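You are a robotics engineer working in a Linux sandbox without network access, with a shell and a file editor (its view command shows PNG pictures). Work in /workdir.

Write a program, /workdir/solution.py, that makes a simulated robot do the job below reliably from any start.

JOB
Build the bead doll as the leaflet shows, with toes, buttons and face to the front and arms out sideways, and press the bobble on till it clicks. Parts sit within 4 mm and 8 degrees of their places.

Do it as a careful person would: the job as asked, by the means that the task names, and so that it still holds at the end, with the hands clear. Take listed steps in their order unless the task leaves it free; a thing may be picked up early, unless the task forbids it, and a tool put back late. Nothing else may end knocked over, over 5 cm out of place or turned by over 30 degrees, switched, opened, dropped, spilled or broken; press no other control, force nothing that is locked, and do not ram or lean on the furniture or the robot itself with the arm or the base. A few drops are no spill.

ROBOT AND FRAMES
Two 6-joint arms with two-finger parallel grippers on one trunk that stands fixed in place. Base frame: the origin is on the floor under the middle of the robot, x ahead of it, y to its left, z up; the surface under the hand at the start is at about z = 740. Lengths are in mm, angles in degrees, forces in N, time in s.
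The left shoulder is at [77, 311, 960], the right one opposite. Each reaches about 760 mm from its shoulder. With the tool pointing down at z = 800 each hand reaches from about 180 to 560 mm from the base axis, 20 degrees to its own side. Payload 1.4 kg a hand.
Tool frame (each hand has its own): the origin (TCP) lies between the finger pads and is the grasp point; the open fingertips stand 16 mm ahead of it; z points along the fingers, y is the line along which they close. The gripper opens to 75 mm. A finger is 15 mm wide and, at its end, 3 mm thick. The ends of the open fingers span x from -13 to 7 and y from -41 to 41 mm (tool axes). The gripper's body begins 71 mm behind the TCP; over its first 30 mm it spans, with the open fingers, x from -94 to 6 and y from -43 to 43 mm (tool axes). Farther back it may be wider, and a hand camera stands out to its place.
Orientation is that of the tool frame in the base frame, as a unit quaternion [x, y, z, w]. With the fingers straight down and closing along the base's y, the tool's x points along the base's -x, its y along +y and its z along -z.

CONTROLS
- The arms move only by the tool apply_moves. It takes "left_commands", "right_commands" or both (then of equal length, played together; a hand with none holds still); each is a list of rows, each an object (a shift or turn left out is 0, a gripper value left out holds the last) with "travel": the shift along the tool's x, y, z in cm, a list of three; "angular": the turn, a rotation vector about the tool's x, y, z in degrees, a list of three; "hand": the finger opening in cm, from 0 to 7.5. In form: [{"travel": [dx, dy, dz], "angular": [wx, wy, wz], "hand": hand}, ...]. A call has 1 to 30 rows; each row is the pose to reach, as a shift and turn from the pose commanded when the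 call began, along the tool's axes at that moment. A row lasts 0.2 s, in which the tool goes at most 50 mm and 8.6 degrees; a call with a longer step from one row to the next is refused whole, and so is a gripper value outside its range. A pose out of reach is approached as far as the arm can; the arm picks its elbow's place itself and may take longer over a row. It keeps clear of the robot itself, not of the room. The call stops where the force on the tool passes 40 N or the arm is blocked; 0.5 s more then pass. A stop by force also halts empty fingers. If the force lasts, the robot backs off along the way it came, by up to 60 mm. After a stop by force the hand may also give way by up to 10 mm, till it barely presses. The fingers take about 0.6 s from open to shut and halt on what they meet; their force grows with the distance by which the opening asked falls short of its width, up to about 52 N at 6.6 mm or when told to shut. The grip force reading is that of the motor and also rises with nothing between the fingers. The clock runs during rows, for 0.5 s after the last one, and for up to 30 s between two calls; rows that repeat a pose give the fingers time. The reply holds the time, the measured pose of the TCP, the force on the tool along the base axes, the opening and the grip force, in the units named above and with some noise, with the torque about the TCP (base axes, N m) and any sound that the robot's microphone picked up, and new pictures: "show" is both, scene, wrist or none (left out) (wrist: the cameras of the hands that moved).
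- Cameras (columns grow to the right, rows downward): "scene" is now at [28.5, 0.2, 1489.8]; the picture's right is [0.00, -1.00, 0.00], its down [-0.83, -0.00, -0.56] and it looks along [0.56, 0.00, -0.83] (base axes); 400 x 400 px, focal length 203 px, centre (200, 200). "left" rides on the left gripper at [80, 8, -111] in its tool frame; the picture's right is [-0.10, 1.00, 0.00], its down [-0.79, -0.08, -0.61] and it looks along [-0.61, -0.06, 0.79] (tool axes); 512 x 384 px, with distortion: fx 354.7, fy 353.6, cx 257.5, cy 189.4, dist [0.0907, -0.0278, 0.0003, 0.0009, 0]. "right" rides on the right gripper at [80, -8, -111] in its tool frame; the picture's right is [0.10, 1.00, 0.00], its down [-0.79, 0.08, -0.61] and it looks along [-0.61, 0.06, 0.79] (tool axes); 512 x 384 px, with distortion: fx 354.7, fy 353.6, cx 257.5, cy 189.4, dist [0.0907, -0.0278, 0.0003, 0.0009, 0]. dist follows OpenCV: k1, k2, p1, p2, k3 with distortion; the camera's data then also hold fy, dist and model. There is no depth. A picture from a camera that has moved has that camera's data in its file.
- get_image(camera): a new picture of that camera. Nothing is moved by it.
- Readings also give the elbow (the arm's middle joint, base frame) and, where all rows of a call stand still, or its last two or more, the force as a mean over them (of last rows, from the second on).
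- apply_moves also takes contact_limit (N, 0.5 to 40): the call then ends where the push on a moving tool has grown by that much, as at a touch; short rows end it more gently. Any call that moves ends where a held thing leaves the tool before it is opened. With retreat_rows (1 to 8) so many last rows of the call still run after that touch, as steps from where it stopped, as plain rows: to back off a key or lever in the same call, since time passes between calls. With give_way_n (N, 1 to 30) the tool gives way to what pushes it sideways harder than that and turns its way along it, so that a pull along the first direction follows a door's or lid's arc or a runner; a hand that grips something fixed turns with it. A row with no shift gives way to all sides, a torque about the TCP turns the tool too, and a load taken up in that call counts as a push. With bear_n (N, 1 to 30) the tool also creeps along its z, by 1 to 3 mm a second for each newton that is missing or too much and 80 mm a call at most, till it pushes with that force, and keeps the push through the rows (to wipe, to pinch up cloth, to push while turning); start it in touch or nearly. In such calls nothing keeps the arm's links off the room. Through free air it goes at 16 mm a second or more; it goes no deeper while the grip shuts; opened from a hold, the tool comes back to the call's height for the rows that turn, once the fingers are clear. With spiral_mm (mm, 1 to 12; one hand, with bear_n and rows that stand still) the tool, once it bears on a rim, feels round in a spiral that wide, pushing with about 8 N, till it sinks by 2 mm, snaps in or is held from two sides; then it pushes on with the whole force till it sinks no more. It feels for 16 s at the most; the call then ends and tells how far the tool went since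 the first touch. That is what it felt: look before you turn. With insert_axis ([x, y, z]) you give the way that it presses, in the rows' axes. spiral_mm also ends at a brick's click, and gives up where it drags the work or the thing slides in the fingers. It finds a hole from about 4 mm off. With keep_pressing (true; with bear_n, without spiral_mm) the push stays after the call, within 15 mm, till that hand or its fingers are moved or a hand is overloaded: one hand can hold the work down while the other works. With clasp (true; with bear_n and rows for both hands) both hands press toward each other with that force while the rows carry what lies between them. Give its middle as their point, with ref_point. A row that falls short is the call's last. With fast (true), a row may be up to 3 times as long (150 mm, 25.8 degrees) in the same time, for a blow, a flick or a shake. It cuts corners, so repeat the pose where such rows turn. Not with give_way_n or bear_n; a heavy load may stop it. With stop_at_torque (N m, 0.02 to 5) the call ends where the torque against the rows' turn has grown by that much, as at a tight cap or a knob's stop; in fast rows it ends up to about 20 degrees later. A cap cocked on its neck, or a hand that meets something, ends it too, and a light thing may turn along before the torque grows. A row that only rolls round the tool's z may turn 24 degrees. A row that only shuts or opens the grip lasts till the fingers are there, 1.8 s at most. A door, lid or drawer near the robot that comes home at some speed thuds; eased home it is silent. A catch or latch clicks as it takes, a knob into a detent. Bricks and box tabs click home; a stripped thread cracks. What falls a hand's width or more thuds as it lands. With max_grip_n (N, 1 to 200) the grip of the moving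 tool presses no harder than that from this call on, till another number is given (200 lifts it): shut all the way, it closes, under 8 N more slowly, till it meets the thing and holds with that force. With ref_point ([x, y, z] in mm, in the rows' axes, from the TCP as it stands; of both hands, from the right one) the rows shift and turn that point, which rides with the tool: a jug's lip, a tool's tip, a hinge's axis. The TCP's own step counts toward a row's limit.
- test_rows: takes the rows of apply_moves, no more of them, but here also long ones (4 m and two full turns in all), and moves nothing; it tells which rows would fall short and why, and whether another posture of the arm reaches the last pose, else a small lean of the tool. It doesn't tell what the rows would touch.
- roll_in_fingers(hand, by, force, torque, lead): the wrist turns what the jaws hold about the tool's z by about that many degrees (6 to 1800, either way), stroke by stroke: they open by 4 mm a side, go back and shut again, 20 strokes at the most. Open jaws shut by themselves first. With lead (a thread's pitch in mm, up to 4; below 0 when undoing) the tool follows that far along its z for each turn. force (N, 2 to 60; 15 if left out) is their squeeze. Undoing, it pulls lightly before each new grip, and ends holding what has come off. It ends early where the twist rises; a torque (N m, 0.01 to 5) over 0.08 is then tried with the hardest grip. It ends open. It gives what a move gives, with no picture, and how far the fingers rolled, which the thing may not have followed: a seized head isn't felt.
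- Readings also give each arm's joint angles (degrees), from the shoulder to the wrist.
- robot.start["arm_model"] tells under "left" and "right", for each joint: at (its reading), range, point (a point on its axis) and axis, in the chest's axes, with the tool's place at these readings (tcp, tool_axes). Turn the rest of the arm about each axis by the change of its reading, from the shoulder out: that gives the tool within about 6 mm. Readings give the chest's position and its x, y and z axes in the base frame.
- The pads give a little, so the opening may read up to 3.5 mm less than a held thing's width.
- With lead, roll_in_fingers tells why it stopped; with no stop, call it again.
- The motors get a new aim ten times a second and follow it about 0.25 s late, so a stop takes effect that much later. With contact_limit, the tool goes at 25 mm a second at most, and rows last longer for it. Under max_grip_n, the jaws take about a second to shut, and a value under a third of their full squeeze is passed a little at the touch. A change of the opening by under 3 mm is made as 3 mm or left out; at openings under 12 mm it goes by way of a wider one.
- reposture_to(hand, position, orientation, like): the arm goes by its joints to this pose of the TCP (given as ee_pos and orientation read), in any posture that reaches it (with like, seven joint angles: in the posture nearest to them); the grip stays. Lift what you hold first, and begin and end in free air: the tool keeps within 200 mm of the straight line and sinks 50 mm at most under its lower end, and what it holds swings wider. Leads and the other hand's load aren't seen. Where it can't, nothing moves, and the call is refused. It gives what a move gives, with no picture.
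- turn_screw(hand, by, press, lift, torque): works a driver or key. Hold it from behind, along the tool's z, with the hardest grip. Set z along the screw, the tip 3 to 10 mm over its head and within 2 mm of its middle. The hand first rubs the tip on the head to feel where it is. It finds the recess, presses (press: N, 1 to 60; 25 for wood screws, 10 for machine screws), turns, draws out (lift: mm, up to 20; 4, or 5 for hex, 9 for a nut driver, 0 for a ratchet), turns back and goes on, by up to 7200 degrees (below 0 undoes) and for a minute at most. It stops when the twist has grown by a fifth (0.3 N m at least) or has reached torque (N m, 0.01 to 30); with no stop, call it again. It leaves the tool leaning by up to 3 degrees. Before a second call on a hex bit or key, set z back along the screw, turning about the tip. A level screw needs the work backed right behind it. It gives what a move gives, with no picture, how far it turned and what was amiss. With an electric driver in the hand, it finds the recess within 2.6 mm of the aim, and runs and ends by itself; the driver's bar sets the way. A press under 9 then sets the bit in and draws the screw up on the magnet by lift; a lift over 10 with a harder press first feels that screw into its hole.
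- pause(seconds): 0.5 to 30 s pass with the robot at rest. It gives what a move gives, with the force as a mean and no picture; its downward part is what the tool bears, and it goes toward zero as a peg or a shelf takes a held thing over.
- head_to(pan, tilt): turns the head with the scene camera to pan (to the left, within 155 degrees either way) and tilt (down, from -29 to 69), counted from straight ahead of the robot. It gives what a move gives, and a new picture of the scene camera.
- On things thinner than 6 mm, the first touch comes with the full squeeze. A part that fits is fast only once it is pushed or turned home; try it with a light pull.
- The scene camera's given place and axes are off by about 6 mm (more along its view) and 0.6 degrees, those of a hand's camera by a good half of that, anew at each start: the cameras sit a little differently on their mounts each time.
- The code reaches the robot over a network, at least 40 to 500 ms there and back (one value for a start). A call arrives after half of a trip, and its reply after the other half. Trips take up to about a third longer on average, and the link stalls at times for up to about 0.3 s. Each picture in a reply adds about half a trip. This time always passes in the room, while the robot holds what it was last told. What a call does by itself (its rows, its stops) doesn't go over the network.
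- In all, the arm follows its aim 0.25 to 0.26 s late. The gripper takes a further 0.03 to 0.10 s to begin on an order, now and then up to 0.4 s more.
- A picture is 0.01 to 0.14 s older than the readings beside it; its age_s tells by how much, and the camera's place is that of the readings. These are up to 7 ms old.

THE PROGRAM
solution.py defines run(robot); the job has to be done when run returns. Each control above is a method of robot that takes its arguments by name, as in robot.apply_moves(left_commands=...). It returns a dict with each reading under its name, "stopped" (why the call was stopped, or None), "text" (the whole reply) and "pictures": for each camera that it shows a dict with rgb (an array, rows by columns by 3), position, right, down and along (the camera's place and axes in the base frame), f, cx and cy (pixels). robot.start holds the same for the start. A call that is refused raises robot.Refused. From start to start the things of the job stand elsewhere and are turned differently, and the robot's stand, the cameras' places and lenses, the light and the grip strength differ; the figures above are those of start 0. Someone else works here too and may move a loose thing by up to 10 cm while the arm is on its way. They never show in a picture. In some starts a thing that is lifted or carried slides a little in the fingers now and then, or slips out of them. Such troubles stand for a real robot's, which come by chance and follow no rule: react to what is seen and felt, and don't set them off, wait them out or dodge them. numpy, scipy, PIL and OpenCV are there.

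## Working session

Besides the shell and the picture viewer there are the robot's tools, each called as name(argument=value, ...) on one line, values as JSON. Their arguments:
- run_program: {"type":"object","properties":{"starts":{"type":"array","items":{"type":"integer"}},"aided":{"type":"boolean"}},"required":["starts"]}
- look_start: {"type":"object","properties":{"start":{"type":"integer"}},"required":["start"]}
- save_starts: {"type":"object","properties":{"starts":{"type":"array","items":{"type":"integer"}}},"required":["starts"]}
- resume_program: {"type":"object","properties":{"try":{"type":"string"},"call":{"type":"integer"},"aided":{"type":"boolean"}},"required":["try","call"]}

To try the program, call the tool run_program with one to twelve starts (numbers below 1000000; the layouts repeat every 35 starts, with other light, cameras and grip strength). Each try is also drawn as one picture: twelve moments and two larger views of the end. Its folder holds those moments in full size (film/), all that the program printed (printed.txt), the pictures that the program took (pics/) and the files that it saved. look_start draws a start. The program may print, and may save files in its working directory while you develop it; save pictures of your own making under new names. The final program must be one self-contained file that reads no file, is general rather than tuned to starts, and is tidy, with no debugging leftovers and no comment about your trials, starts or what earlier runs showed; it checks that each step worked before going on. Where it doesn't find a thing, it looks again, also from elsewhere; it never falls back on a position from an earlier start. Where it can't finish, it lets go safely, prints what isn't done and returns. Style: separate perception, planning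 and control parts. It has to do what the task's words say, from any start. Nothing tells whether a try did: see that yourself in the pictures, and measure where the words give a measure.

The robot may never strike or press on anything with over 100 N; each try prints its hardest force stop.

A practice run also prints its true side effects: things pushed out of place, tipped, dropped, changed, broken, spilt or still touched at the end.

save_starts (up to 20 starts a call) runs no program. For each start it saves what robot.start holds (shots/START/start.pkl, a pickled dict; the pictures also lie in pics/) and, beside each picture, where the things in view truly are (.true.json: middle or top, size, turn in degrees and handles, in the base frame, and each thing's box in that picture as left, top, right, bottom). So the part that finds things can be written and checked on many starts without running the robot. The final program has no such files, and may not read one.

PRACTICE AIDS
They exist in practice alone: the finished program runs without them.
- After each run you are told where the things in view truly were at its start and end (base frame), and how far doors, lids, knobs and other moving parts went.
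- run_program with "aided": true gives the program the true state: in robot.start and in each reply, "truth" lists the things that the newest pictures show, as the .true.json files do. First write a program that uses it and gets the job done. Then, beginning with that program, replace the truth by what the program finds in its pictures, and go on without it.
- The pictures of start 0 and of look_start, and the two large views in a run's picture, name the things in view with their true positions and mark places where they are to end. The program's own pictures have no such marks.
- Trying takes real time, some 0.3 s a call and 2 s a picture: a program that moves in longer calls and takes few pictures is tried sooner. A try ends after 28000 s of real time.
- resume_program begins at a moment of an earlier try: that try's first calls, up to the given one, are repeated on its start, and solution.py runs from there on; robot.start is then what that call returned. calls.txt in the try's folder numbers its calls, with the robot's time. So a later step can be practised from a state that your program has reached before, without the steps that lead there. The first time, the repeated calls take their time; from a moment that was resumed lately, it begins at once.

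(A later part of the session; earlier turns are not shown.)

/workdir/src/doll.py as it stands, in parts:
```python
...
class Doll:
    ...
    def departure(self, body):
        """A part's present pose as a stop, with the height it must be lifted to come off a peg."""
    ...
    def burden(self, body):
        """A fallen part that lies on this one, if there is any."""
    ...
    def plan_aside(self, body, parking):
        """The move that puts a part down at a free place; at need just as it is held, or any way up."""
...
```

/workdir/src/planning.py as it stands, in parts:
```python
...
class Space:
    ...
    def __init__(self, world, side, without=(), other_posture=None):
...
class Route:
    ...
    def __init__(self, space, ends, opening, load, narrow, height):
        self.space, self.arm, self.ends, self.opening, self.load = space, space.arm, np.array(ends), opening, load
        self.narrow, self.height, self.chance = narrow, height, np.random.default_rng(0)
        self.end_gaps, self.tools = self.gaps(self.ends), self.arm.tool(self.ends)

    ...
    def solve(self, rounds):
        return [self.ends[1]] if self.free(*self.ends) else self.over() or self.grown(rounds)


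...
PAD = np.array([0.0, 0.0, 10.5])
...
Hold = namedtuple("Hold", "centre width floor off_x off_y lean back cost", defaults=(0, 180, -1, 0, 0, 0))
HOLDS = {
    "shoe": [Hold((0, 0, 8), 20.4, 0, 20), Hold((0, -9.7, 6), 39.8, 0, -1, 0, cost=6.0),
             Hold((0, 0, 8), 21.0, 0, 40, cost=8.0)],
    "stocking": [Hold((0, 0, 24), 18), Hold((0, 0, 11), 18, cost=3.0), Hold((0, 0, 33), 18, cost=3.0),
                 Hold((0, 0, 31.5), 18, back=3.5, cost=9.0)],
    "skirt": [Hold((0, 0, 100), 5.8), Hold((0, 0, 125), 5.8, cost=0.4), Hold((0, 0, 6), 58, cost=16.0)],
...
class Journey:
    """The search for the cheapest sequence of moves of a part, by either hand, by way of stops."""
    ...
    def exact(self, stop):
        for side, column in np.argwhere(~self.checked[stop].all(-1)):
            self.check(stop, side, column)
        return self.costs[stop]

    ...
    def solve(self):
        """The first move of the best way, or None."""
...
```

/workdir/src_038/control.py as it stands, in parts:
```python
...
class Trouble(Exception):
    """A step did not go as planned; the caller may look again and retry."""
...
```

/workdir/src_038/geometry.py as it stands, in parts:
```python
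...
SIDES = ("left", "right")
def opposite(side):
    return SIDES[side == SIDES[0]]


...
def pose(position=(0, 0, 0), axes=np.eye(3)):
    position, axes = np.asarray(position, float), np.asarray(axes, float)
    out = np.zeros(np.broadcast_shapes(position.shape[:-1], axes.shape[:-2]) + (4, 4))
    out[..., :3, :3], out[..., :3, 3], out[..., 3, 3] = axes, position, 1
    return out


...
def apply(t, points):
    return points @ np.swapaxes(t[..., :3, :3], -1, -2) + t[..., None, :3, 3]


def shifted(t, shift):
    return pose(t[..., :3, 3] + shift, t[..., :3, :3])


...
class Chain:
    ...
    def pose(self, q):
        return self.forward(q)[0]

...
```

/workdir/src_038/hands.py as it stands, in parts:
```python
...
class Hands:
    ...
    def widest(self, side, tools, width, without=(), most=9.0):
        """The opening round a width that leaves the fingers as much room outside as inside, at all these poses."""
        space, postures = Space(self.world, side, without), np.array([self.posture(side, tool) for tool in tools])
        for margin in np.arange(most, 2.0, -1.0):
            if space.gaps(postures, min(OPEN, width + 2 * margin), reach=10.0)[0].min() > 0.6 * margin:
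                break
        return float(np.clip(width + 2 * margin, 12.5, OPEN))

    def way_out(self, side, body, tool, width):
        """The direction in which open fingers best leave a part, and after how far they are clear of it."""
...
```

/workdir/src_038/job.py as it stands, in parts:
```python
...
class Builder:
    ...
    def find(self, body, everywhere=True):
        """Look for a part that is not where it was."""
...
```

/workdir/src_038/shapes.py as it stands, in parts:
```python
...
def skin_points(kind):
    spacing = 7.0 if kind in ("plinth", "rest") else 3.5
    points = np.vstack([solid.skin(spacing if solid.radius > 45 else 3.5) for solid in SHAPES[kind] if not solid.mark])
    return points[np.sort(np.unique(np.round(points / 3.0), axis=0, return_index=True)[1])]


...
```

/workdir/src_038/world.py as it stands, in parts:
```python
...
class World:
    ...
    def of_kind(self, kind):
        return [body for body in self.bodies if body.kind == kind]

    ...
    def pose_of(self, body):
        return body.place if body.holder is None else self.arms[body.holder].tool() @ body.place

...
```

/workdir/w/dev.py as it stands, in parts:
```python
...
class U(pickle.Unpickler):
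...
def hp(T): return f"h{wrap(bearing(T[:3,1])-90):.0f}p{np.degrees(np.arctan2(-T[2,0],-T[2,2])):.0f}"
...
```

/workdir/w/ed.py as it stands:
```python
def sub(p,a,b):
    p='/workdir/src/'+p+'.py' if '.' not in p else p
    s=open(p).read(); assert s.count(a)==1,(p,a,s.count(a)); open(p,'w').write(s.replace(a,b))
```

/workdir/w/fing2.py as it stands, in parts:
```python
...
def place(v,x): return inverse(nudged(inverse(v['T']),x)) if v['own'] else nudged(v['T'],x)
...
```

View /workdir/w/a.png

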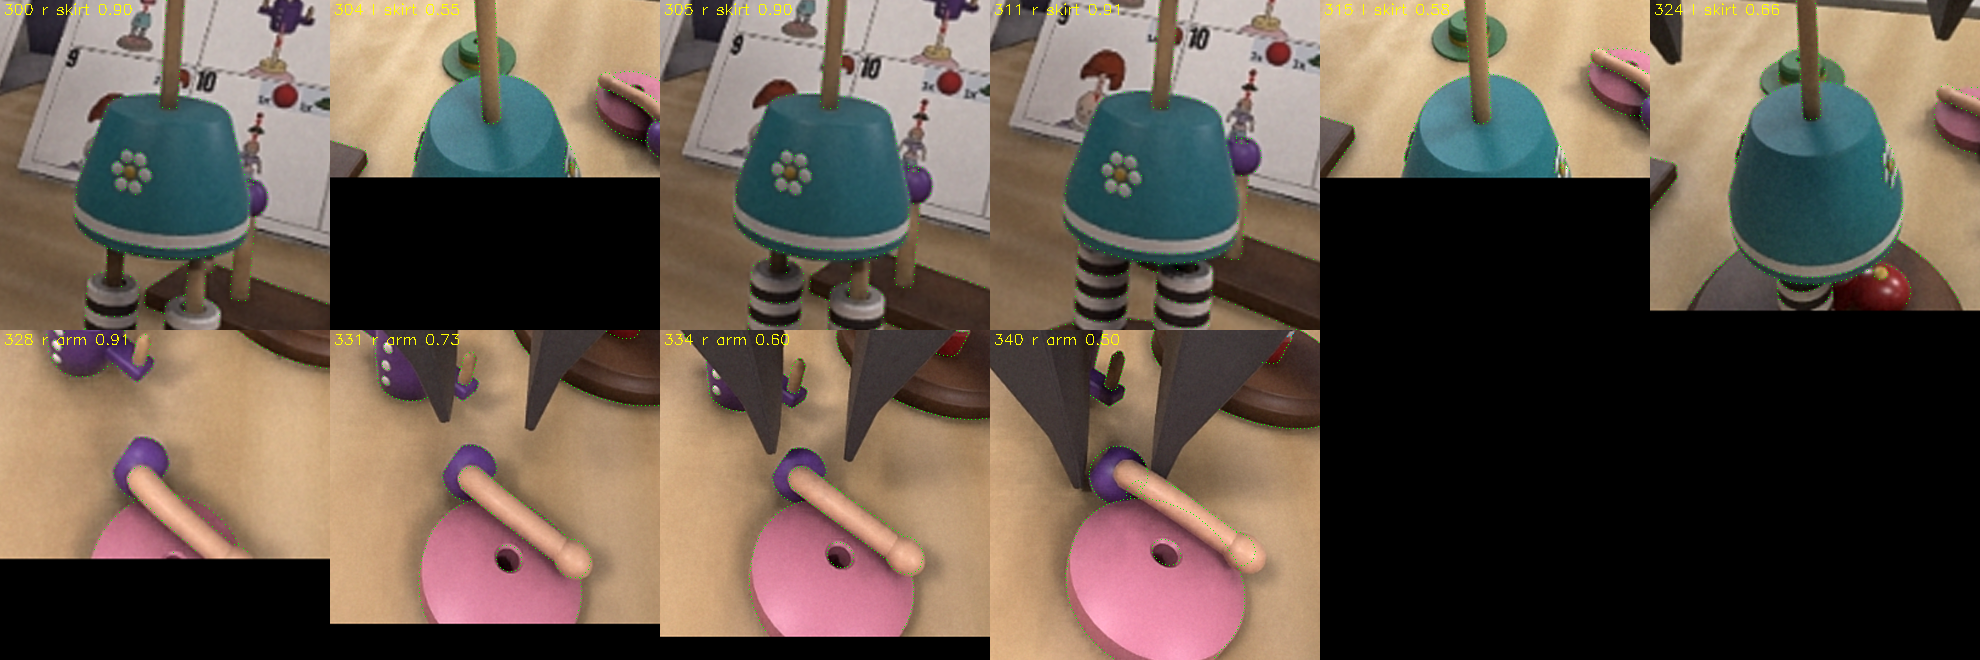

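```bash
cd /workdir; sed -n 95,178p src/shapes.py; cat > w/la.py <<'E'
import sys; sys.path.insert(0,'/workdir/w'); sys.path.insert(0,'/workdir/src')
import dev; from dev import *
class RR: pass
dev.R=RR()
def load(p):
    B=U(open('/workdir/runs/'+p,'rb')).load(); return B,[b for b in B.world.of_kind('arm') if b.fallen][0]
def table(B,b):
    J=Journey(B.world,b,B.doll.departure(b),[],B.hands.parking); c=J.exact(J.start); n=c.shape[1]//len(HOLDS['arm'])
    for h,hold in enumerate(HOLDS['arm']):
        cc=c[:,h*n:(h+1)*n]; s=''
        for side in (0,1):
            if np.isfinite(cc[side]).any():
                k=np.unravel_index(cc[side].argmin(),cc[side].shape); s+=f" | {SIDES[side]} n{np.isfinite(cc[side]).sum()} {cc[side].min():.1f} {hp(b.place@J.tools[h*n+k[0],k[1]])}"
        print('  ',hold.centre,hold.width,hold.back,s)
if __name__=='__main__':
    for p in sys.argv[1:]:
        B,b=load(p); print(p,b.place[:3].round(2).tolist()); table(B,b)
E
export OMP_NUM_THREADS=1 OPENBLAS_NUM_THREADS=1; python w/la.py 040_start252/state_324_flounce.pkl 040_start252/none_344.pkl 040_start217/state_325_flounce.pkl  040_start246/state_*flounce.pkl 2>&1 | head -40; ls runs/040_start{246,278}/*flounce*
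```

```text
    both = (-1, 1)
    petals = np.radians(np.arange(30, 390, 60))
    return {
        "plinth": [Solid("walnut", lathe([(54.8, 0), (54.8, 8.1)], sides=48)),
                   Solid("walnut", lathe([(50.1, 8.1), (50.1, 14.4), (48.7, 15.2)], sides=48)),
                   *[peg(2.9, 15.2, 85, 15 * s) for s in both]],
        "rest": [Solid("walnut", block((-64.3, -24.4, 0), (64.3, 24.4, 9))),
                 *[Solid("beech", lathe([(4.45, 9), (4.45, 51.4)], (26 * s, 0, 0), 16)) for s in both],
                 *[peg(2.6, 51.4, 65, 26 * s) for s in both]],
        "shoe": [Solid("red", lathe([(10.2, 0), (10.2, 12.7), (8.7, 14.1)])),
                 Solid("red", ball((9.5, 12.2, 7.4), (0, -17.5, 3.8), low=-0.5)), hole(14.1, 3.6),
                 spot("yellow", (2.8, 2.8, 1.5), 18.4, 0, 11.7)],
        "stocking": [Solid("white", lathe([(9, 0), (9, 34.4), (8.4, 35)], sides=24)), hole(35), hole(0),
                     *[Solid("black", lathe([(9.1, z), (9.1, z + 3.4)], sides=24)) for z in (3.3, 11.3, 19.3, 27.3)]],
        "skirt": [Solid("teal", lathe([(28.75, 0), (28.75, 11.3), (19.9, 39), (16.7, 39.9)])), peg(2.9, 39.9, 175),
                  Solid("white", lathe([(29.05, 3.2), (29.05, 7.2)])),
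                  *[spot("white", (2, 1.2, 2), 24.9 - 1.1 * np.cos(a), face + 11.3 * np.sin(a), 24 + 4.9 * np.cos(a))
                    for a in petals for face in (0, 180)]],
        "flounce": [Solid("pink", lathe([(24.85, 0), (24.85, 7.5), (15.2, 14.3), (11.4, 14.6)])), hole(14.6, 4)],
        "sash": [Solid("yellow", lathe([(14.2, 0), (14.2, 6.8), (12.7, 8.2)])), hole(8.2)],
        "bodice": [Solid("purple", lathe([(13.1, 0), (15.25, 14.6), (15.4, 32.3), (12.7, 35.2)])),
                   Solid("purple", block((-31, -4.45, 13.8), (31, 4.45, 19.3))), hole(35.2),
                   *[peg(2.6, 19.3, 34.1, 27 * s) for s in both],
                   *[spot("white", 2.1, r, 0, z) for r, z in ((14, 8.8), (15, 17.7), (15, 26.6))]],
        "arm": [Solid("purple", ball(9.6, (0, 0, 7.4), -0.77, 0.77)), hole(14.8, 3.2), hole(0, 3.2),
                limb((11.1, 0, 5.3), (16.5, 0, -6.5), 4.2), limb((16.5, 0, -6.5), (20.5, 0, -30.8), 4.2),
                Solid("limb", ball(5.3, (20.6, 0, -32.5), sides=16, rings=7))],
        "ruff": [Solid("white", lathe([(18.9, 0), (20.6, 4.7), (19.2, 6.9)])), hole(6.9)],
        "head": [Solid("skin", ball(19, (0, 0, 15.8), -0.83, 0.84, 32, 13)), hole(31.7),
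                 *[spot("black", (1.7, 1.3, 2.2), 18.4, 19 * s, 17.2) for s in both],
                 *[spot("rose", 1.9, 18.3, 32 * s, 12) for s in both], spot("red", (3, 1.2, 1.3), 17.6, 0, 9.3)],
        "wig": [Solid("auburn", lathe([(22.4, 18.2), (18.9, 27), (11.8, 33.3)])),
                Solid("auburn", lathe([(24, 0), (22.4, 18.2)], sides=22, arc=(-24, 204))), hole(33.3),
                Solid("hollow", block((-18.5, -10.3, -0.3), (18.5, -9.6, 18))),
                *[Solid("auburn", ball((2.7, 2.7, 9.6), (20.4 * s, -11.7, 9.1), sides=12, rings=7)) for s in both]],
        "hat": [Solid("green", lathe([(27, 0), (27, 1.8), (14.5, 4)])),
                Solid("green", lathe([(14.5, 1.8), (14.5, 13.3), (12.4, 15.5)])),
                Solid("yellow", lathe([(15.1, 2), (15.1, 7.5)])), hole(15.5)],
        "bobble": [Solid("red", ball(9.7, (0, 0, 8.5), -0.875, 0.995, 32, 13)), hole(0.1, 3.9)],
    }


SHAPES = part_shapes()

# How many there are of each kind, the paints of its bulk, and the turn after which it looks the same again
# (0: any). Kinds that are easily told apart come first.
Kind = namedtuple("Kind", "count paints period")
KINDS = {
    "skirt": Kind(1, ("teal",), 180), "hat": Kind(1, ("green", "yellow"), 0), "wig": Kind(1, ("auburn",), 360),
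    "bodice": Kind(1, ("purple",), 360), "plinth": Kind(1, ("walnut",), 180), "flounce": Kind(1, ("pink",), 0),
    "sash": Kind(1, ("yellow",), 0), "shoe": Kind(2, ("red",), 360), "bobble": Kind(1, ("red",), 0),
    "ruff": Kind(1, ("white",), 0), "stocking": Kind(2, ("white", "black"), 0), "head": Kind(1, ("skin",), 360),
    "rest": Kind(1, ("walnut",), 180), "arm": Kind(2, ("purple", "limb"), 360),
}
MARKED = ("plinth", "skirt", "bodice", "head", "wig")
SHAPED = ("wig", "bodice", "shoe", "rest", "arm")
# Parts that may turn unnoticed: the radius up to which they are round, how far they may have turned, how far they
# may have swung between the pads, and the agreement of the rest with a picture under which that is suspected.
Core = namedtuple("Core", "radius turn swing suspect")
CORES = {"arm": Core(10.0, 48, 48, -1.5), "shoe": Core(10.6, 180, 12, -1.5), "bodice": Core(16.0, 84, 48, -1.5),
         "wig": Core(8.0, 36, 48, 5.0), "head": Core(19.0, 12, 0, -1.5)}
UPSIDE_DOWN_HEAD = pose(31.7 * Z, turn(Y, 180.0))
YAWS = np.arange(0.0, 360.0, 4.0)
# The ways in which the bobble may lie once it has rolled.
ROLLS = np.vstack([turn(Z, YAWS[::2]) @ turn(Y, tilt) for tilt in np.arange(44.0, 181.0, 8.0)])
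POST = 51.4
STAND = Solid("black", block((-100, -450, 0), (162, 450, 856)))


@lru_cache(None)
def bulk(kind):
    return [solid for solid in SHAPES[kind] if PAINT_NAMES[solid.paint] in KINDS[kind].paints and not solid.mark]


@lru_cache(None)
def plain(kind):
    """What can be fitted of a part while it is not known which way it faces."""
    return bulk(kind) if kind in ("plinth", "skirt") else [solid for solid in SHAPES[kind] if not solid.mark]


@lru_cache(None)
def middle_of(kind):
    return np.average([solid.centre for solid in bulk(kind)], axis=0,
                      weights=[ConvexHull(solid.corners).volume for solid in bulk(kind)])
040_start252/state_324_flounce.pkl [[0.26, -0.07, -0.96, 488.15], [-0.64, 0.73, -0.23, -5.41], [0.72, 0.68, 0.15, 748.59]]
   (0, 0, 7.4) 19.2 0 
   (0, 0, 7.4) 14.8 1 
   (0, 0, 7.4) 17.2 1  | right n3 8.0 h125p13
   (3, 0, 7.4) 25.5 0 
   (18, 0, -15.6) 8.4 2 
   (18.9, 0, -21) 8.4 2 
   (18.2, 0, -17) 8.4 4.5 
040_start252/none_344.pkl [[0.12, 0.0, -0.99, 488.9], [0.89, -0.44, 0.11, -8.2], [-0.44, -0.9, -0.06, 749.59]]
   (0, 0, 7.4) 19.2 0 
   (0, 0, 7.4) 14.8 1 
   (0, 0, 7.4) 17.2 1 
   (3, 0, 7.4) 25.5 0 
   (18, 0, -15.6) 8.4 2 
   (18.9, 0, -21) 8.4 2 
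   (18.2, 0, -17) 8.4 4.5 
040_start217/state_325_flounce.pkl [[0.31, -0.03, -0.95, 489.16], [-0.68, 0.69, -0.24, -6.86], [0.66, 0.72, 0.2, 748.26]]
   (0, 0, 7.4) 19.2 0 
   (0, 0, 7.4) 14.8 1 
   (0, 0, 7.4) 17.2 1  | left n2 5.5 h-56p32 | right n3 5.7 h-56p32
   (3, 0, 7.4) 25.5 0 
   (18, 0, -15.6) 8.4 2 
   (18.9, 0, -21) 8.4 2 
   (18.2, 0, -17) 8.4 4.5 
Traceback (most recent call last):
  File "/workdir/w/la.py", line 17, in <module>
    B,b=load(p); print(p,b.place[:3].round(2).tolist()); table(B,b)
        ~~~~^^^
  File "/workdir/w/la.py", line 6, in load
    B=U(open('/workdir/runs/'+p,'rb')).load(); return B,[b for b in B.world.of_kind('arm') if b.fallen][0]
        ~~~~^^^^^^^^^^^^^^^^^^^^^^^^^
FileNotFoundError: [Errno 2] No such file or directory: '/workdir/runs/040_start246/state_*flounce.pkl'
runs/040_start246/state_332_flounce.pkl
runs/040_start278/state_361_flounce.pkl
```

```bash
cd /workdir; cat > w/la2.py <<'E'
from la import *
import planning
planning.HOLDS['arm'] += [Hold((17.2, 0, -11), 8.4, -99, lean=-9.3, back=3.0, cost=6.0),Hold((17.2, 0, -11), 8.4, -99, lean=-9.3, back=2.0, cost=6.0),Hold((19.7, 0, -26), 8.4, -99, lean=-9.3, back=3.0, cost=6.0),
   Hold((20.6, 0, -32.5), 10.6, -99, lean=-9.3, back=2.5, cost=6.0),Hold((20.6, 0, -32.5), 10.6, -99, lean=-9.3, back=1.5, cost=6.0),Hold((14.7, 0, -2.5), 8.4, -99, lean=-24.6, back=2.5, cost=6.0)]
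for p in sys.argv[1:]:
    B,b=load(p); print(p,b.place[:3].round(2).tolist()); table(B,b)
E
cd w; export OMP_NUM_THREADS=1 OPENBLAS_NUM_THREADS=1; python la2.py 040_start252/state_324_flounce.pkl 040_start252/none_344.pkl 040_start217/state_325_flounce.pkl 040_start287/state_434_flounce.pkl > /tmp/a.txt & python la2.py 040_start322/state_350_flounce.pkl 040_start246/state_332_flounce.pkl 040_start278/state_361_flounce.pkl > /tmp/b.txt; wait; cat /tmp/a.txt /tmp/b.txt | grep -v " $"; cd ..; for s in 246 281 278 313; do echo "#### $s"; awk '/===== flounce/{f=1} f' runs/040_start$s/log.txt | grep -v " look " | grep "arm" | cut -c1-190 | head -8; done; grep -h trouble runs/040_*/log.txt | grep -v "no way to put" | cut -c1-100; grep -n "FINGER =" -A3 src/shapes.py
```

```text
040_start252/state_324_flounce.pkl [[0.26, -0.07, -0.96, 488.15], [-0.64, 0.73, -0.23, -5.41], [0.72, 0.68, 0.15, 748.59]]
   (0, 0, 7.4) 17.2 1  | right n3 8.0 h125p13
   (17.2, 0, -11) 8.4 3.0  | left n4 6.7 h7p18 | right n2 6.7 h7p18
   (19.7, 0, -26) 8.4 3.0  | left n1 7.3 h7p18 | right n1 7.6 h7p18
   (20.6, 0, -32.5) 10.6 2.5  | left n1 7.2 h8p8
   (14.7, 0, -2.5) 8.4 2.5  | left n1 7.4 h-3p30 | right n1 7.3 h-3p30
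040_start252/none_344.pkl [[0.12, 0.0, -0.99, 488.9], [0.89, -0.44, 0.11, -8.2], [-0.44, -0.9, -0.06, 749.59]]
040_start217/state_325_flounce.pkl [[0.31, -0.03, -0.95, 489.16], [-0.68, 0.69, -0.24, -6.86], [0.66, 0.72, 0.2, 748.26]]
   (0, 0, 7.4) 17.2 1  | left n2 5.5 h-56p32 | right n3 5.7 h-56p32
040_start287/state_434_flounce.pkl [[0.27, -0.07, -0.96, 490.05], [-0.65, 0.72, -0.23, -1.49], [0.71, 0.69, 0.15, 748.55]]
   (0, 0, 7.4) 17.2 1  | right n2 7.7 h125p13
   (3, 0, 7.4) 25.5 0  | left n1 9.4 h14p41 | right n1 9.3 h14p41
   (17.2, 0, -11) 8.4 3.0  | left n3 6.8 h8p18 | right n1 7.8 h7p18
   (19.7, 0, -26) 8.4 3.0  | left n2 7.5 h7p18 | right n2 7.7 h7p18
   (14.7, 0, -2.5) 8.4 2.5  | left n1 7.4 h-3p29 | right n1 7.3 h-3p29
040_start322/state_350_flounce.pkl [[0.25, 0.0, -0.97, 490.13], [-0.72, 0.67, -0.19, -7.25], [0.65, 0.74, 0.17, 748.45]]
   (0, 0, 7.4) 17.2 1  | left n1 7.0 h-59p22 | right n1 7.2 h-59p22
040_start246/state_332_flounce.pkl [[0.79, 0.31, -0.53, 539.55], [-0.47, -0.24, -0.85, -111.98], [-0.39, 0.92, -0.04, 764.26]]
   (0, 0, 7.4) 14.8 1  | left n2 2.9 h-32p47 | right n5 2.1 h-32p17
   (0, 0, 7.4) 17.2 1  | left n7 4.3 h-36p47 | right n24 3.9 h-36p7
   (3, 0, 7.4) 25.5 0  | right n11 5.7 h58p22
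   (18.2, 0, -17) 8.4 4.5  | right n1 8.3 h49p39
   (19.7, 0, -26) 8.4 3.0  | right n5 6.4 h49p28
   (20.6, 0, -32.5) 10.6 2.5  | right n16 4.0 h49p48
   (20.6, 0, -32.5) 10.6 1.5  | right n16 4.1 h49p48
040_start278/state_361_flounce.pkl [[0.95, 0.29, -0.1, 460.1], [-0.1, -0.01, -0.99, 107.28], [-0.29, 0.96, 0.02, 764.07]]
   (0, 0, 7.4) 14.8 1  | left n7 2.1 h-6p3 | right n4 3.1 h-6p43
   (0, 0, 7.4) 17.2 1  | left n23 4.0 h-9p13 | right n16 4.2 h-9p23
   (3, 0, 7.4) 25.5 0  | left n21 6.1 h-96p1 | right n11 6.2 h84p29
   (18, 0, -15.6) 8.4 2  | left n5 5.0 h-105p14
   (18.9, 0, -21) 8.4 2  | left n14 2.7 h-105p34
   (18.2, 0, -17) 8.4 4.5  | left n21 4.0 h-105p14 | right n1 7.4 h74p36
   (17.2, 0, -11) 8.4 3.0  | left n6 6.5 h75p-4
   (19.7, 0, -26) 8.4 3.0  | left n37 4.1 h-105p34 | right n9 4.9 h75p46
   (20.6, 0, -32.5) 10.6 2.5  | left n44 3.8 h-105p34 | right n14 3.9 h74p46
   (20.6, 0, -32.5) 10.6 1.5  | left n43 3.8 h-105p34 | right n14 3.9 h74p46
#### 246
[332] plan arm est [ 539.5 -112.   764.3] y-54.9 t92.1 | true [554.0, -109.0, 762.0] y-32 t90 | right w14.8 h-32p17>h25p15 cost 5.5 drop 0.0 to [359.8 -41.8 751.3]
[360] before closing arm est [ 539.5 -111.9  764.1] y-52.4 t91.4 | true [554.0, -109.0, 762.0] y-32 t90
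[362] closed arm est [ 539.1 -111.8  764.3] y-51.2 t92.4 | true [554.0, -109.0, 762.0] y-31 t91 | w14.6 inhand [ 0.8  7.5 12.3]
[367] lifted arm est [ 541.3 -111.   800.5] y-50.6 t92.4 | true [557.0, -108.0, 798.0] y-31 t92 | w14.6 inhand [ 1.1  7.4 11.8]
[367] plan arm est [ 541.3 -111.   800.5] y-50.6 t92.4 | true [557.0, -108.0, 798.0] y-31 t92 | w14.6 inhand [ 1.1  7.4 11.8] | right w14.8 h-32p18>h-6p13 cost 2.6 drop 0.0 to [357.1 -38.3 7
[369] hover arm est [356.6 -42.4 786.5] y-30.3 t94.8 | true [369.0, -32.0, 784.0] y-4 t95 | plinth est [500.9  33.7] y-99.9 true [504.0, 31.0] y-100 t0 | w14.6 inhand [ 1.2  7.4 11.8]
[382] lowered arm est [357.4 -38.  753.1] y-30.8 t95.2 | true [369.0, -27.0, 751.0] y-3 t95 | plinth est [500.9  33.7] y-99.9 true [504.0, 31.0] y-100 t0 | w14.6 inhand [ 1.1  7.4 11.7]
[387] released arm est [355.6 -36.7 751.8] y-32.1 t96.3 | true [369.0, -27.0, 748.0] y-5 t95 | plinth est [501.   33.8] y-99.9 true [504.0, 31.0] y-100 t0
#### 281
[330] plan arm est [ 538.3 -115.4  764.1] y-53.8 t91.9 | true [554.0, -109.0, 762.0] y-32 t90 | right w14.8 h-32p18>h25p15 cost 5.6 drop 0.0 to [359.8 -41.8 751.3]
[353] before closing arm est [ 538.3 -115.3  764. ] y-53.0 t91.6 | true [554.0, -109.0, 762.0] y-32 t90
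[355] closed arm est [ 538.4 -115.3  764.2] y-50.9 t91.8 | true [554.0, -109.0, 763.0] y-31 t91 | w14.8 inhand [ 0.   7.4 10.4]
[363] lifted arm est [ 539.  -114.8  800.5] y-50.0 t91.8 | true [556.0, -109.0, 799.0] y-32 t92 | w14.8 inhand [ 0.4  7.4 10.1]
[363] plan arm est [ 539.  -114.8  800.5] y-50.0 t91.8 | true [556.0, -109.0, 799.0] y-32 t92 | w14.8 inhand [ 0.4  7.4 10.1] | right w14.8 h-31p19>h-5p13 cost 2.6 drop 0.0 to [357.1 -38.3 7
[365] hover arm est [357.4 -38.9 786.8] y-30.4 t95.3 | true [370.0, -27.0, 785.0] y-4 t95 | plinth est [500.5  30.9] y-100.4 true [504.0, 31.0] y-101 t0 | w14.8 inhand [ 0.4  7.3 10.1]
[377] lowered arm est [357.5 -37.2 753.3] y-29.2 t95.9 | true [368.0, -25.0, 752.0] y-3 t96 | plinth est [500.5  30.9] y-100.4 true [504.0, 31.0] y-101 t0 | w14.8 inhand [ 0.3  7.4 10. ]
[385] released arm est [356.1 -37.5 751.1] y-26.8 t96.5 | true [369.0, -25.0, 748.0] y0 t95 | plinth est [500.5  30.8] y-100.4 true [504.0, 31.0] y-101 t0
#### 278
[361] plan arm est [460.1 107.3 764.1] y-22.4 t88.7 | true [470.0, 118.0, 762.0] y-6 t89 | left w14.8 h-6p13>h25p5 cost 5.7 drop 0.0 to [374.8 333.2 751.3]
[380] before closing arm est [460.1 107.4 764.1] y-22.6 t89.1 | true [470.0, 118.0, 762.0] y-6 t89
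[382] closed arm est [460.8 107.9 764.7] y-24.8 t90.6 | true [470.0, 118.0, 762.0] y-6 t89 | w14.7 inhand [-0.4  7.4 10.4]
[388] lifted arm est [460.3 107.6 800.7] y-25.2 t90.6 | true [471.0, 118.0, 798.0] y-6 t90 | w14.7 inhand [-0.   7.4  9.7]
[388] plan arm est [460.3 107.6 800.7] y-25.2 t90.6 | true [471.0, 118.0, 798.0] y-6 t90 | w14.7 inhand [-0.   7.4  9.7] | left w14.8 h-6p13>h55p8 cost 2.6 drop 0.0 to [378.9 331.5 751.3]
[390] hover arm est [375.2 331.4 786.7] y28.5 t96.5 | true [371.0, 344.0, 785.0] y56 t96 | plinth est [361.9 176.5] y-54.3 true [363.0, 176.0] y-54 t0 | w14.7 inhand [-0.   7.4  9.8]
[400] lowered arm est [379.9 331.8 753.4] y29.0 t97.0 | true [375.0, 345.0, 753.0] y57 t96 | plinth est [361.9 176.5] y-54.3 true [363.0, 176.0] y-54 t0 | w14.7 inhand [-0.2  7.4 10. ]
[407] released arm est [379.1 330.9 750.8] y28.1 t96.4 | true [375.0, 344.0, 748.0] y57 t95 | plinth est [361.9 176.5] y-54.3 true [363.0, 176.0] y-54 t0
#### 313
[380] plan arm est [460.7 103.6 764.3] y-27.3 t90.8 | true [470.0, 118.0, 762.0] y-6 t89 | left w14.8 h-7p19>h-95p15 cost 5.5 drop 0.0 to [346.7 -42.1 751.3]
[393] before closing arm est [460.9 103.4 764.3] y-26.7 t90.7 | true [470.0, 118.0, 762.0] y-6 t89
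[395] closed arm est [460.6 102.9 764.6] y-24.6 t91.7 | true [470.0, 118.0, 762.0] y-6 t90 | w14.8 inhand [ 0.4  7.2 11.5]
[399] lifted arm est [461.1 102.1 799.6] y-24.7 t91.4 | true [471.0, 116.0, 797.0] y-6 t90 | w14.8 inhand [ 0.8  7.3 11.2]
[399] plan arm est [461.1 102.1 799.6] y-24.7 t91.4 | true [471.0, 116.0, 797.0] y-6 t90 | w14.8 inhand [ 0.8  7.3 11.2] | left w14.8 h-6p20>h-96p14 cost 2.6 drop 0.0 to [346.7 -42.1 751.3]
[401] hover arm est [345.3 -38.7 784.9] y-120.1 t95.9 | true [357.0, -45.0, 783.0] y-93 t95 | plinth est [363.1 172.7] y-54.2 true [363.0, 176.0] y-54 t0 | w14.8 inhand [ 0.7  7.3 11.2]
[412] lowered arm est [346.8 -42.  751.6] y-120.6 t95.4 | true [359.0, -48.0, 753.0] y-94 t94 | plinth est [363.1 172.7] y-54.2 true [363.0, 176.0] y-54 t0 | w14.8 inhand [ 0.7  7.3 11.2]
[419] released arm est [347.6 -39.5 751.6] y-119.8 t95.9 | true [359.0, -47.0, 748.0] y-94 t95 | plinth est [363.1 172.7] y-54.2 true [363.0, 176.0] y-54 t0
[39] trouble  the shoe is not as it was
[340] trouble  the arm is not as it was
[37] trouble  the left arm was stopped: out of reach
[92] trouble  the shoe is not as it was
[120] trouble  the fingers did not close round the shoe
[37] trouble  the shoe is not as it was
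[428] trouble  the left arm was stopped: stopped in row 7 (left hand): the held thing left the tool;
[428] trouble  the flounce has slipped out of the fingers
212:FINGER = ((15.7, -6.0, 5.8, 0.0, 2.9), (-11.1, -29.5, 5.8, 0.75, 7.2), (-62.0, -76.0, 6.2, 4.15, 27.3))
213-CAMERA_BOX = {"left": (87.0, 8.0, -120.0), "right": (87.0, -8.0, -120.0)}
214-
215-
```

```bash
cd /workdir; cat > w/e2.py <<'E'
from ed import sub
sub('planning','''    """What one arm has to keep clear of: the parts, the furniture, and the robot itself."""
''','''    """What one arm has to keep clear of: the parts, the furniture, and the robot itself. A bed is a part on which
    another one lies, and whose top the fingertips may touch."""
''')
sub('planning','''    def __init__(self, world, side, without=(), other_posture=None):''','''    def __init__(self, world, side, without=(), other_posture=None, bed=None):''')
sub('planning','''        self.tree = cKDTree(np.vstack([np.zeros(3), *[apply(world.pose_of(body), skin_points(body.kind))
                                                      for body in standing]]))
''','''        clouds = [apply(world.pose_of(body), skin_points(body.kind)) - 2.5 * Z * (body is bed) for body in standing]
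        self.tree = cKDTree(np.vstack([np.zeros(3), *clouds]))
''')
sub('planning','''    def __init__(self, world, body, start, goals, parking):''','''    def __init__(self, world, body, start, goals, parking, bed=None):''')
sub('planning','''[body], parking[opposite(side)]) for side in SIDES]''','''[body], parking[opposite(side)], bed) for side in SIDES]''')
sub('doll','''        if not body.holder:
            return Journey(self.world, body, self.departure(body), stops, parking).solve() if stops else None
''','''        if not body.holder:
            move, beds = None, [other for other in self.world.bodies if self.burden(other) is body]
            for bed in [None, *beds] if stops else ():
                if not move or move.cost > 9:
                    move = Journey(self.world, body, self.departure(body), stops, parking, bed).solve()
            return move
''')
sub('job','''            if move is None:
                raise Trouble(f"there is no way to put the {body.kind} aside")
''','''            if move is None:
                if body.loose and body.fallen:
                    self.attempt = body, None, np.eye(4)
                    self.find(body, everywhere=False)
                raise Trouble(f"there is no way to put the {body.kind} aside")
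''')
E
cd w; python e2.py; cat > la3.py <<'E'
from la import *
for p in sys.argv[1:]:
    B,b=load(p); t=time.time(); m=B.doll.plan_aside(b,B.hands.parking)
    if m:
        g=m.grasp; T=b.place@g.grip; out,clear=B.hands.way_out(g.side,b,T,g.width)
        print(p,g.side,g.width,hp(T),(g.grip@pose(PAD))[:3,3],round(m.cost,1),'out',out,clear,'open',B.hands.widest(g.side,[T,shifted(T,out*clear/2)],g.width,[b]),round(time.time()-t))
    else: print(p,None)
E
export OMP_NUM_THREADS=1 OPENBLAS_NUM_THREADS=1; python la3.py 040_start252/state_324_flounce.pkl 040_start252/none_344.pkl 040_start217/state_325_flounce.pkl 040_start287/state_434_flounce.pkl > /tmp/a.txt & python la3.py 040_start322/state_350_flounce.pkl 040_start246/state_332_flounce.pkl 040_start278/state_361_flounce.pkl > /tmp/b.txt; wait; cat /tmp/a.txt /tmp/b.txt
```

```text
040_start252/state_324_flounce.pkl left 8.4 h7p18 [ 19.1   1.4 -14.7] 7.2 out [0. 0. 1.] 9.0 open 14.4 21
040_start252/none_344.pkl None
040_start217/state_325_flounce.pkl left 17.2 h-56p32 [0.2 0.9 7.9] 10.8 out [-0.4  0.4  0.8] 13.0 open 23.2 15
040_start287/state_434_flounce.pkl left 8.4 h7p18 [ 19.1   1.4 -14.7] 7.5 out [0. 0. 1.] 9.0 open 14.4 12
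040_start322/state_350_flounce.pkl left 17.2 h-59p22 [0.3 0.8 7.9] 11.4 out [-0.4  0.2  0.9] 13.0 open 23.2 23
040_start246/state_332_flounce.pkl right 14.8 h-32p17 [-0.6  0.8  7.4] 5.5 out [0. 0. 1.] 13.0 open 26.8 6
040_start278/state_361_flounce.pkl left 14.8 h-6p13 [-0.5  0.9  7.4] 5.7 out [0. 0. 1.] 13.0 open 24.8 8
```

```bash
cd /workdir/w; python - <<'E'
from ed import sub
sub('planning','- 2.5 * Z * (body is bed)','- 4.0 * Z * (body is bed)')
E
export OMP_NUM_THREADS=1 OPENBLAS_NUM_THREADS=1; python la3.py 040_start252/state_324_flounce.pkl 040_start252/none_344.pkl 040_start217/state_325_flounce.pkl > /tmp/a.txt & python la3.py 040_start322/state_350_flounce.pkl 040_start287/state_434_flounce.pkl > /tmp/b.txt; wait; cat /tmp/a.txt /tmp/b.txt; cd ..; awk -F'[][]' '$2>=30 && $2<=125' runs/040_start287/log.txt | grep -v " look " | cut -c1-200; sed -n 35,38p runs/040_start287/moves.txt | cut -c1-260;
```

```text
040_start252/state_324_flounce.pkl left 8.4 h7p18 [ 19.1   1.4 -14.7] 6.6 out [0. 0. 1.] 9.0 open 14.4 22
040_start252/none_344.pkl right 17.2 h88p3 [-0.5 -0.9  7.6] 14.6 out [0. 0. 1.] 13.0 open 23.2 18
040_start217/state_325_flounce.pkl right 8.4 h8p15 [ 19.1   1.4 -14.7] 7.8 out [0. 0. 1.] 9.0 open 14.4 14
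040_start322/state_350_flounce.pkl right 8.4 h4p16 [ 19.1   1.4 -14.7] 7.8 out [0. 0. 1.] 9.0 open 14.4 21
040_start287/state_434_flounce.pkl left 8.4 h7p18 [ 19.1   1.4 -14.7] 6.7 out [0. 0. 1.] 9.0 open 14.4 17
[34] ===== shoe cpu 30 wall 148 pics 14 mem 263
[34] plan shoe est [299.3 -14.5 740. ] y64.2 t0.0 | true [298.3 -17.7 739.9] y64 t0 | right w20.4 h134p45>h18p45 cost 3.3 drop 0.0 to [455.4 142.3 755.9]
[46] before closing shoe est [299.7 -14.1 739.9] y64.1 t0.1 | true [298.3 -17.7 739.9] y64 t0
[48] closed shoe est [300.2 -13.5 740.1] y66.0 t0.6 | true [299.1 -17.1 740.9] y66 t1 | w19.5 inhand [ 7.2 -0.2 17.6]
[48] plan shoe est [300.2 -13.5 740.1] y66.0 t0.6 | true [299.1 -17.1 740.9] y66 t1 | w19.5 inhand [ 7.2 -0.2 17.6] | right w20.4 h134p46>h16p45 cost 1.8 drop 0.0 to [455.4 142.4 755.9]
[52] lifted shoe est [300.9 -13.1 774.6] y65.8 t1.0 | true [300.1 -17.1 774.9] y66 t0 | w19.5 inhand [ 7.4 -0.2 17.4]
[52] plan shoe est [300.9 -13.1 774.6] y65.8 t1.0 | true [300.1 -17.1 774.9] y66 t0 | w19.5 inhand [ 7.4 -0.2 17.4] | right w20.4 h134p45>h16p44 cost 2.6 drop 0.0 to [455.4 142.4 755.9]
[54] hover shoe est [453.3 141.7 840.4] y-52.0 t0.6 | true [451.6 138.  839.9] y-52 t2 | plinth est [464.6 130.6] y-53.7 true [463.0, 126.0] y-54 t0 | w19.5 inhand [ 7.3 -0.3 16.8]
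[74] aligned shoe est [455.8 142.5 826.4] y-53.8 t1.7 | true [453.7 138.8 823.9] y-53 t1 | plinth est [464.5 130.7] y-53.7 true [463.0, 126.0] y-54 t0 | w19.5 inhand [ 9.  -0.6 17.2]
[86] wiggle shoe est [455.7 142.9 822.1] y-53.7 t0.8 | true [453.7 138.8 823.9] y-53 t1 | w19.5 inhand [ 9.  -0.6 17.2]
[88] entered shoe est [456.3 143.2 807.5] y-53.4 t0.4 | true [454.6 138.  807.9] y-52 t2 | w19.5 inhand [ 8.4 -0.4 19.1] [  0.1   0.9 -17.5]
[96] lowered shoe est [456.2 142.6 758.3] y-54.0 t0.3 | true [453.7 137.8 761.9] y-53 t2 | plinth est [464.4 130.8] y-53.8 true [463.0, 126.0] y-54 t0 | w19.5 inhand [ 8.3 -0.4 18.8]
[103] released shoe est [455.9 143.5 756.1] y-53.5 t0.5 | true [453.7 138.8 755.9] y-53 t0 | plinth est [464.8 131.1] y-54.2 true [463.0, 126.0] y-54 t0
[103] plan shoe est [391.8 -45.9 740.3] y49.9 t0.1 | true [390.7 -49.6 739.9] y49 t0 | left w39.8 h50p30>h-54p30 cost 8.6 drop 0.0 to [473.6 118.9 756. ]
[118] before closing shoe est [391.9 -45.7 740.3] y48.6 t0.1 | true [390.7 -49.6 739.9] y49 t0
[120] trouble  the fingers did not close round the shoe
35 apply_moves right 30 {} [319.2, -27.4, 870.1] [-1.0, -0.3, 0.1] 75.0 0.1 None {"right joints allow a turn about the tool's z of": [230.0, 0.0]}
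36 apply_moves right 1 {'show': 'wrist'} [319.3, -27.3, 870.1] [-0.5, -0.4, -0.6] 75.0 0.0 None {'left_mean force': [-0.11, 0.0, -0.33], 'right_mean force': [-0.3, -0.24, -0.27], "right joints allow a turn about the tool's z of": [230.0, 0.0]}
37 apply_moves right 3 {} [319.6, -27.4, 870.2] [0.7, -0.2, 0.9] 38.1 0.1 None {'left_mean force': [-0.02, -0.04, -0.12], 'right_mean force': [0.02, -0.04, 0.1], "right joints allow a turn about the tool's z of": [230.0, 0.0]}
38 apply_moves right 5 {} [305.0, -10.0, 790.5] [-0.6, -0.7, 0.6] 38.1 0.1 None {"right joints allow a turn about the tool's z of": [230.0, -10.0]}
```

```bash
cd /workdir; ls; ls w | head -80; wc -l solution.py src/*; diff -r src_038 src | head -150
```

```text
pics
runs
shots
solution.py
src
src_027
src_030
src_034
src_035
src_036
src_038
start0
w
V.pkl
V2.pkl
__pycache__
a.png
apart.pkl
armdbg.py
armdbg2.py
armlay.py
att.py
b.png
base.py
bob.py
bob2.py
body.npz
body.py
body2.py
boot.py
build.py
c1.txt
c2.txt
cand.py
chk.py
col.py
colstats.pkl
cond.npz
cond.py
corr.py
crops.py
crops2.py
cs.py
d1.py
d2.py
d3.py
d4.py
dev.py
drag.py
drag2.py
ds.py
e1.py
e2.py
e3.py
e4.py
e5.py
e6.py
ed.py
ends.py
f1.txt
f2.txt
f21.txt
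f34.txt
fake.py
far.py
far2.py
far3.py
fin.py
fing.pkl
fing.py
fing2.py
flip.py
flip2.py
hy.py
hy2.py
kerr.py
kerr2.py
kin.py
la.py
la2.py
la3.py
lay.py
lay2.py
lg.sh
lint.py
maps.py
mon.sh
mon.txt
par.json
pert.py
plan.py
plan2.py
prof.py
   2957 solution.py
      0 src/__pycache__
    172 src/control.py
    294 src/doll.py
    172 src/geometry.py
    157 src/hands.py
    494 src/job.py
    539 src/planning.py
    430 src/scene.py
    230 src/shapes.py
    235 src/vision.py
    262 src/world.py
   5942 total
Binary files src_038/__pycache__/doll.cpython-313.pyc and src/__pycache__/doll.cpython-313.pyc differ
Binary files src_038/__pycache__/planning.cpython-313.pyc and src/__pycache__/planning.cpython-313.pyc differ
diff -r src_038/doll.py src/doll.py
175c175
<         self.world.loosen(self.parts, spread_of(0.8, 0.02, 0.02, 0.3))
---
>         self.world.loosen(self.parts, spread_of(0.8, 0.02, 0.02, 0.6))
204a205,207
>         elif body.kind == "bobble" and body.fallen:
>             rolled = pose(Z * 10.2, turn(Y, np.array([60.0, 90.0, 120.0]))) @ pose(-middle_of("bobble"))
>             ways = [(np.eye(4), 0.0)] + [(way, 2.0) for way in rolled]
242c245,249
<             return Journey(self.world, body, self.departure(body), stops, parking).solve() if stops else None
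---
>             move, beds = None, [other for other in self.world.bodies if self.burden(other) is body]
>             for bed in [None, *beds] if stops else ():
>                 if not move or move.cost > 9:
>                     move = Journey(self.world, body, self.departure(body), stops, parking, bed).solve()
>             return move
diff -r src_038/job.py src/job.py
368a369,371
>                 if body.loose and body.fallen:
>                     self.attempt = body, None, np.eye(4)
>                     self.find(body, everywhere=False)
diff -r src_038/planning.py src/planning.py
47c47,48
<     """What one arm has to keep clear of: the parts, the furniture, and the robot itself."""
---
>     """What one arm has to keep clear of: the parts, the furniture, and the robot itself. A bed is a part on which
>     another one lies, and whose top the fingertips may touch."""
53c54
<     def __init__(self, world, side, without=(), other_posture=None):
---
>     def __init__(self, world, side, without=(), other_posture=None, bed=None):
56,57c57,58
<         self.tree = cKDTree(np.vstack([np.zeros(3), *[apply(world.pose_of(body), skin_points(body.kind))
<                                                       for body in standing]]))
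---
>         clouds = [apply(world.pose_of(body), skin_points(body.kind)) - 4.0 * Z * (body is bed) for body in standing]
>         self.tree = cKDTree(np.vstack([np.zeros(3), *clouds]))
103a105,109
>     def hand_gap(self, tools, opening):
>         """The least clearance of the hand to the parts, over all these poses."""
>         hand = hand_balls(self.side, opening)
>         return (self.tree.query(apply(tools, hand[:, :3]), distance_upper_bound=80)[0] - hand[:, 3]).min()
> 
308c314
<     def __init__(self, world, body, start, goals, parking):
---
>     def __init__(self, world, body, start, goals, parking, bed=None):
310c316
<         self.spaces = [Space(world, side, [body], parking[opposite(side)]) for side in SIDES]
---
>         self.spaces = [Space(world, side, [body], parking[opposite(side)], bed) for side in SIDES]
467a474
>         stroke = pose(np.linspace(0, -self.STAND_OFF, 5)[:, None] * Z)
469,472c476,481
<             ways = [Space(self.world, grasp.side, [self.body], other[k]).gaps(own[k][None], grasp.width + self.SLACK)
<                     for grasp, own, other in ((a, q[1], q[2]), (b, q[3], q[0])) if room[k] > 8]
<             if ways and np.min(ways) > 7:
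<                 return places[k]
---
>             if room[k] > 8 and all(self.journey.spaces[SIDES.index(grasp.side)].hand_gap(
>                     places[k] @ grasp.grip @ stroke, grasp.width + self.SLACK) > 22 for grasp in (a, b)):
>                 ways = [Space(self.world, grasp.side, [self.body], rival[k]).gaps(own[[k]], grasp.width + self.SLACK)
>                         for grasp, own, rival in ((a, q[1], q[2]), (b, q[3], q[0]))]
>                 if np.min(ways) > 7:
>                     return places[k]wc: src/__pycache__: Is a directory
```

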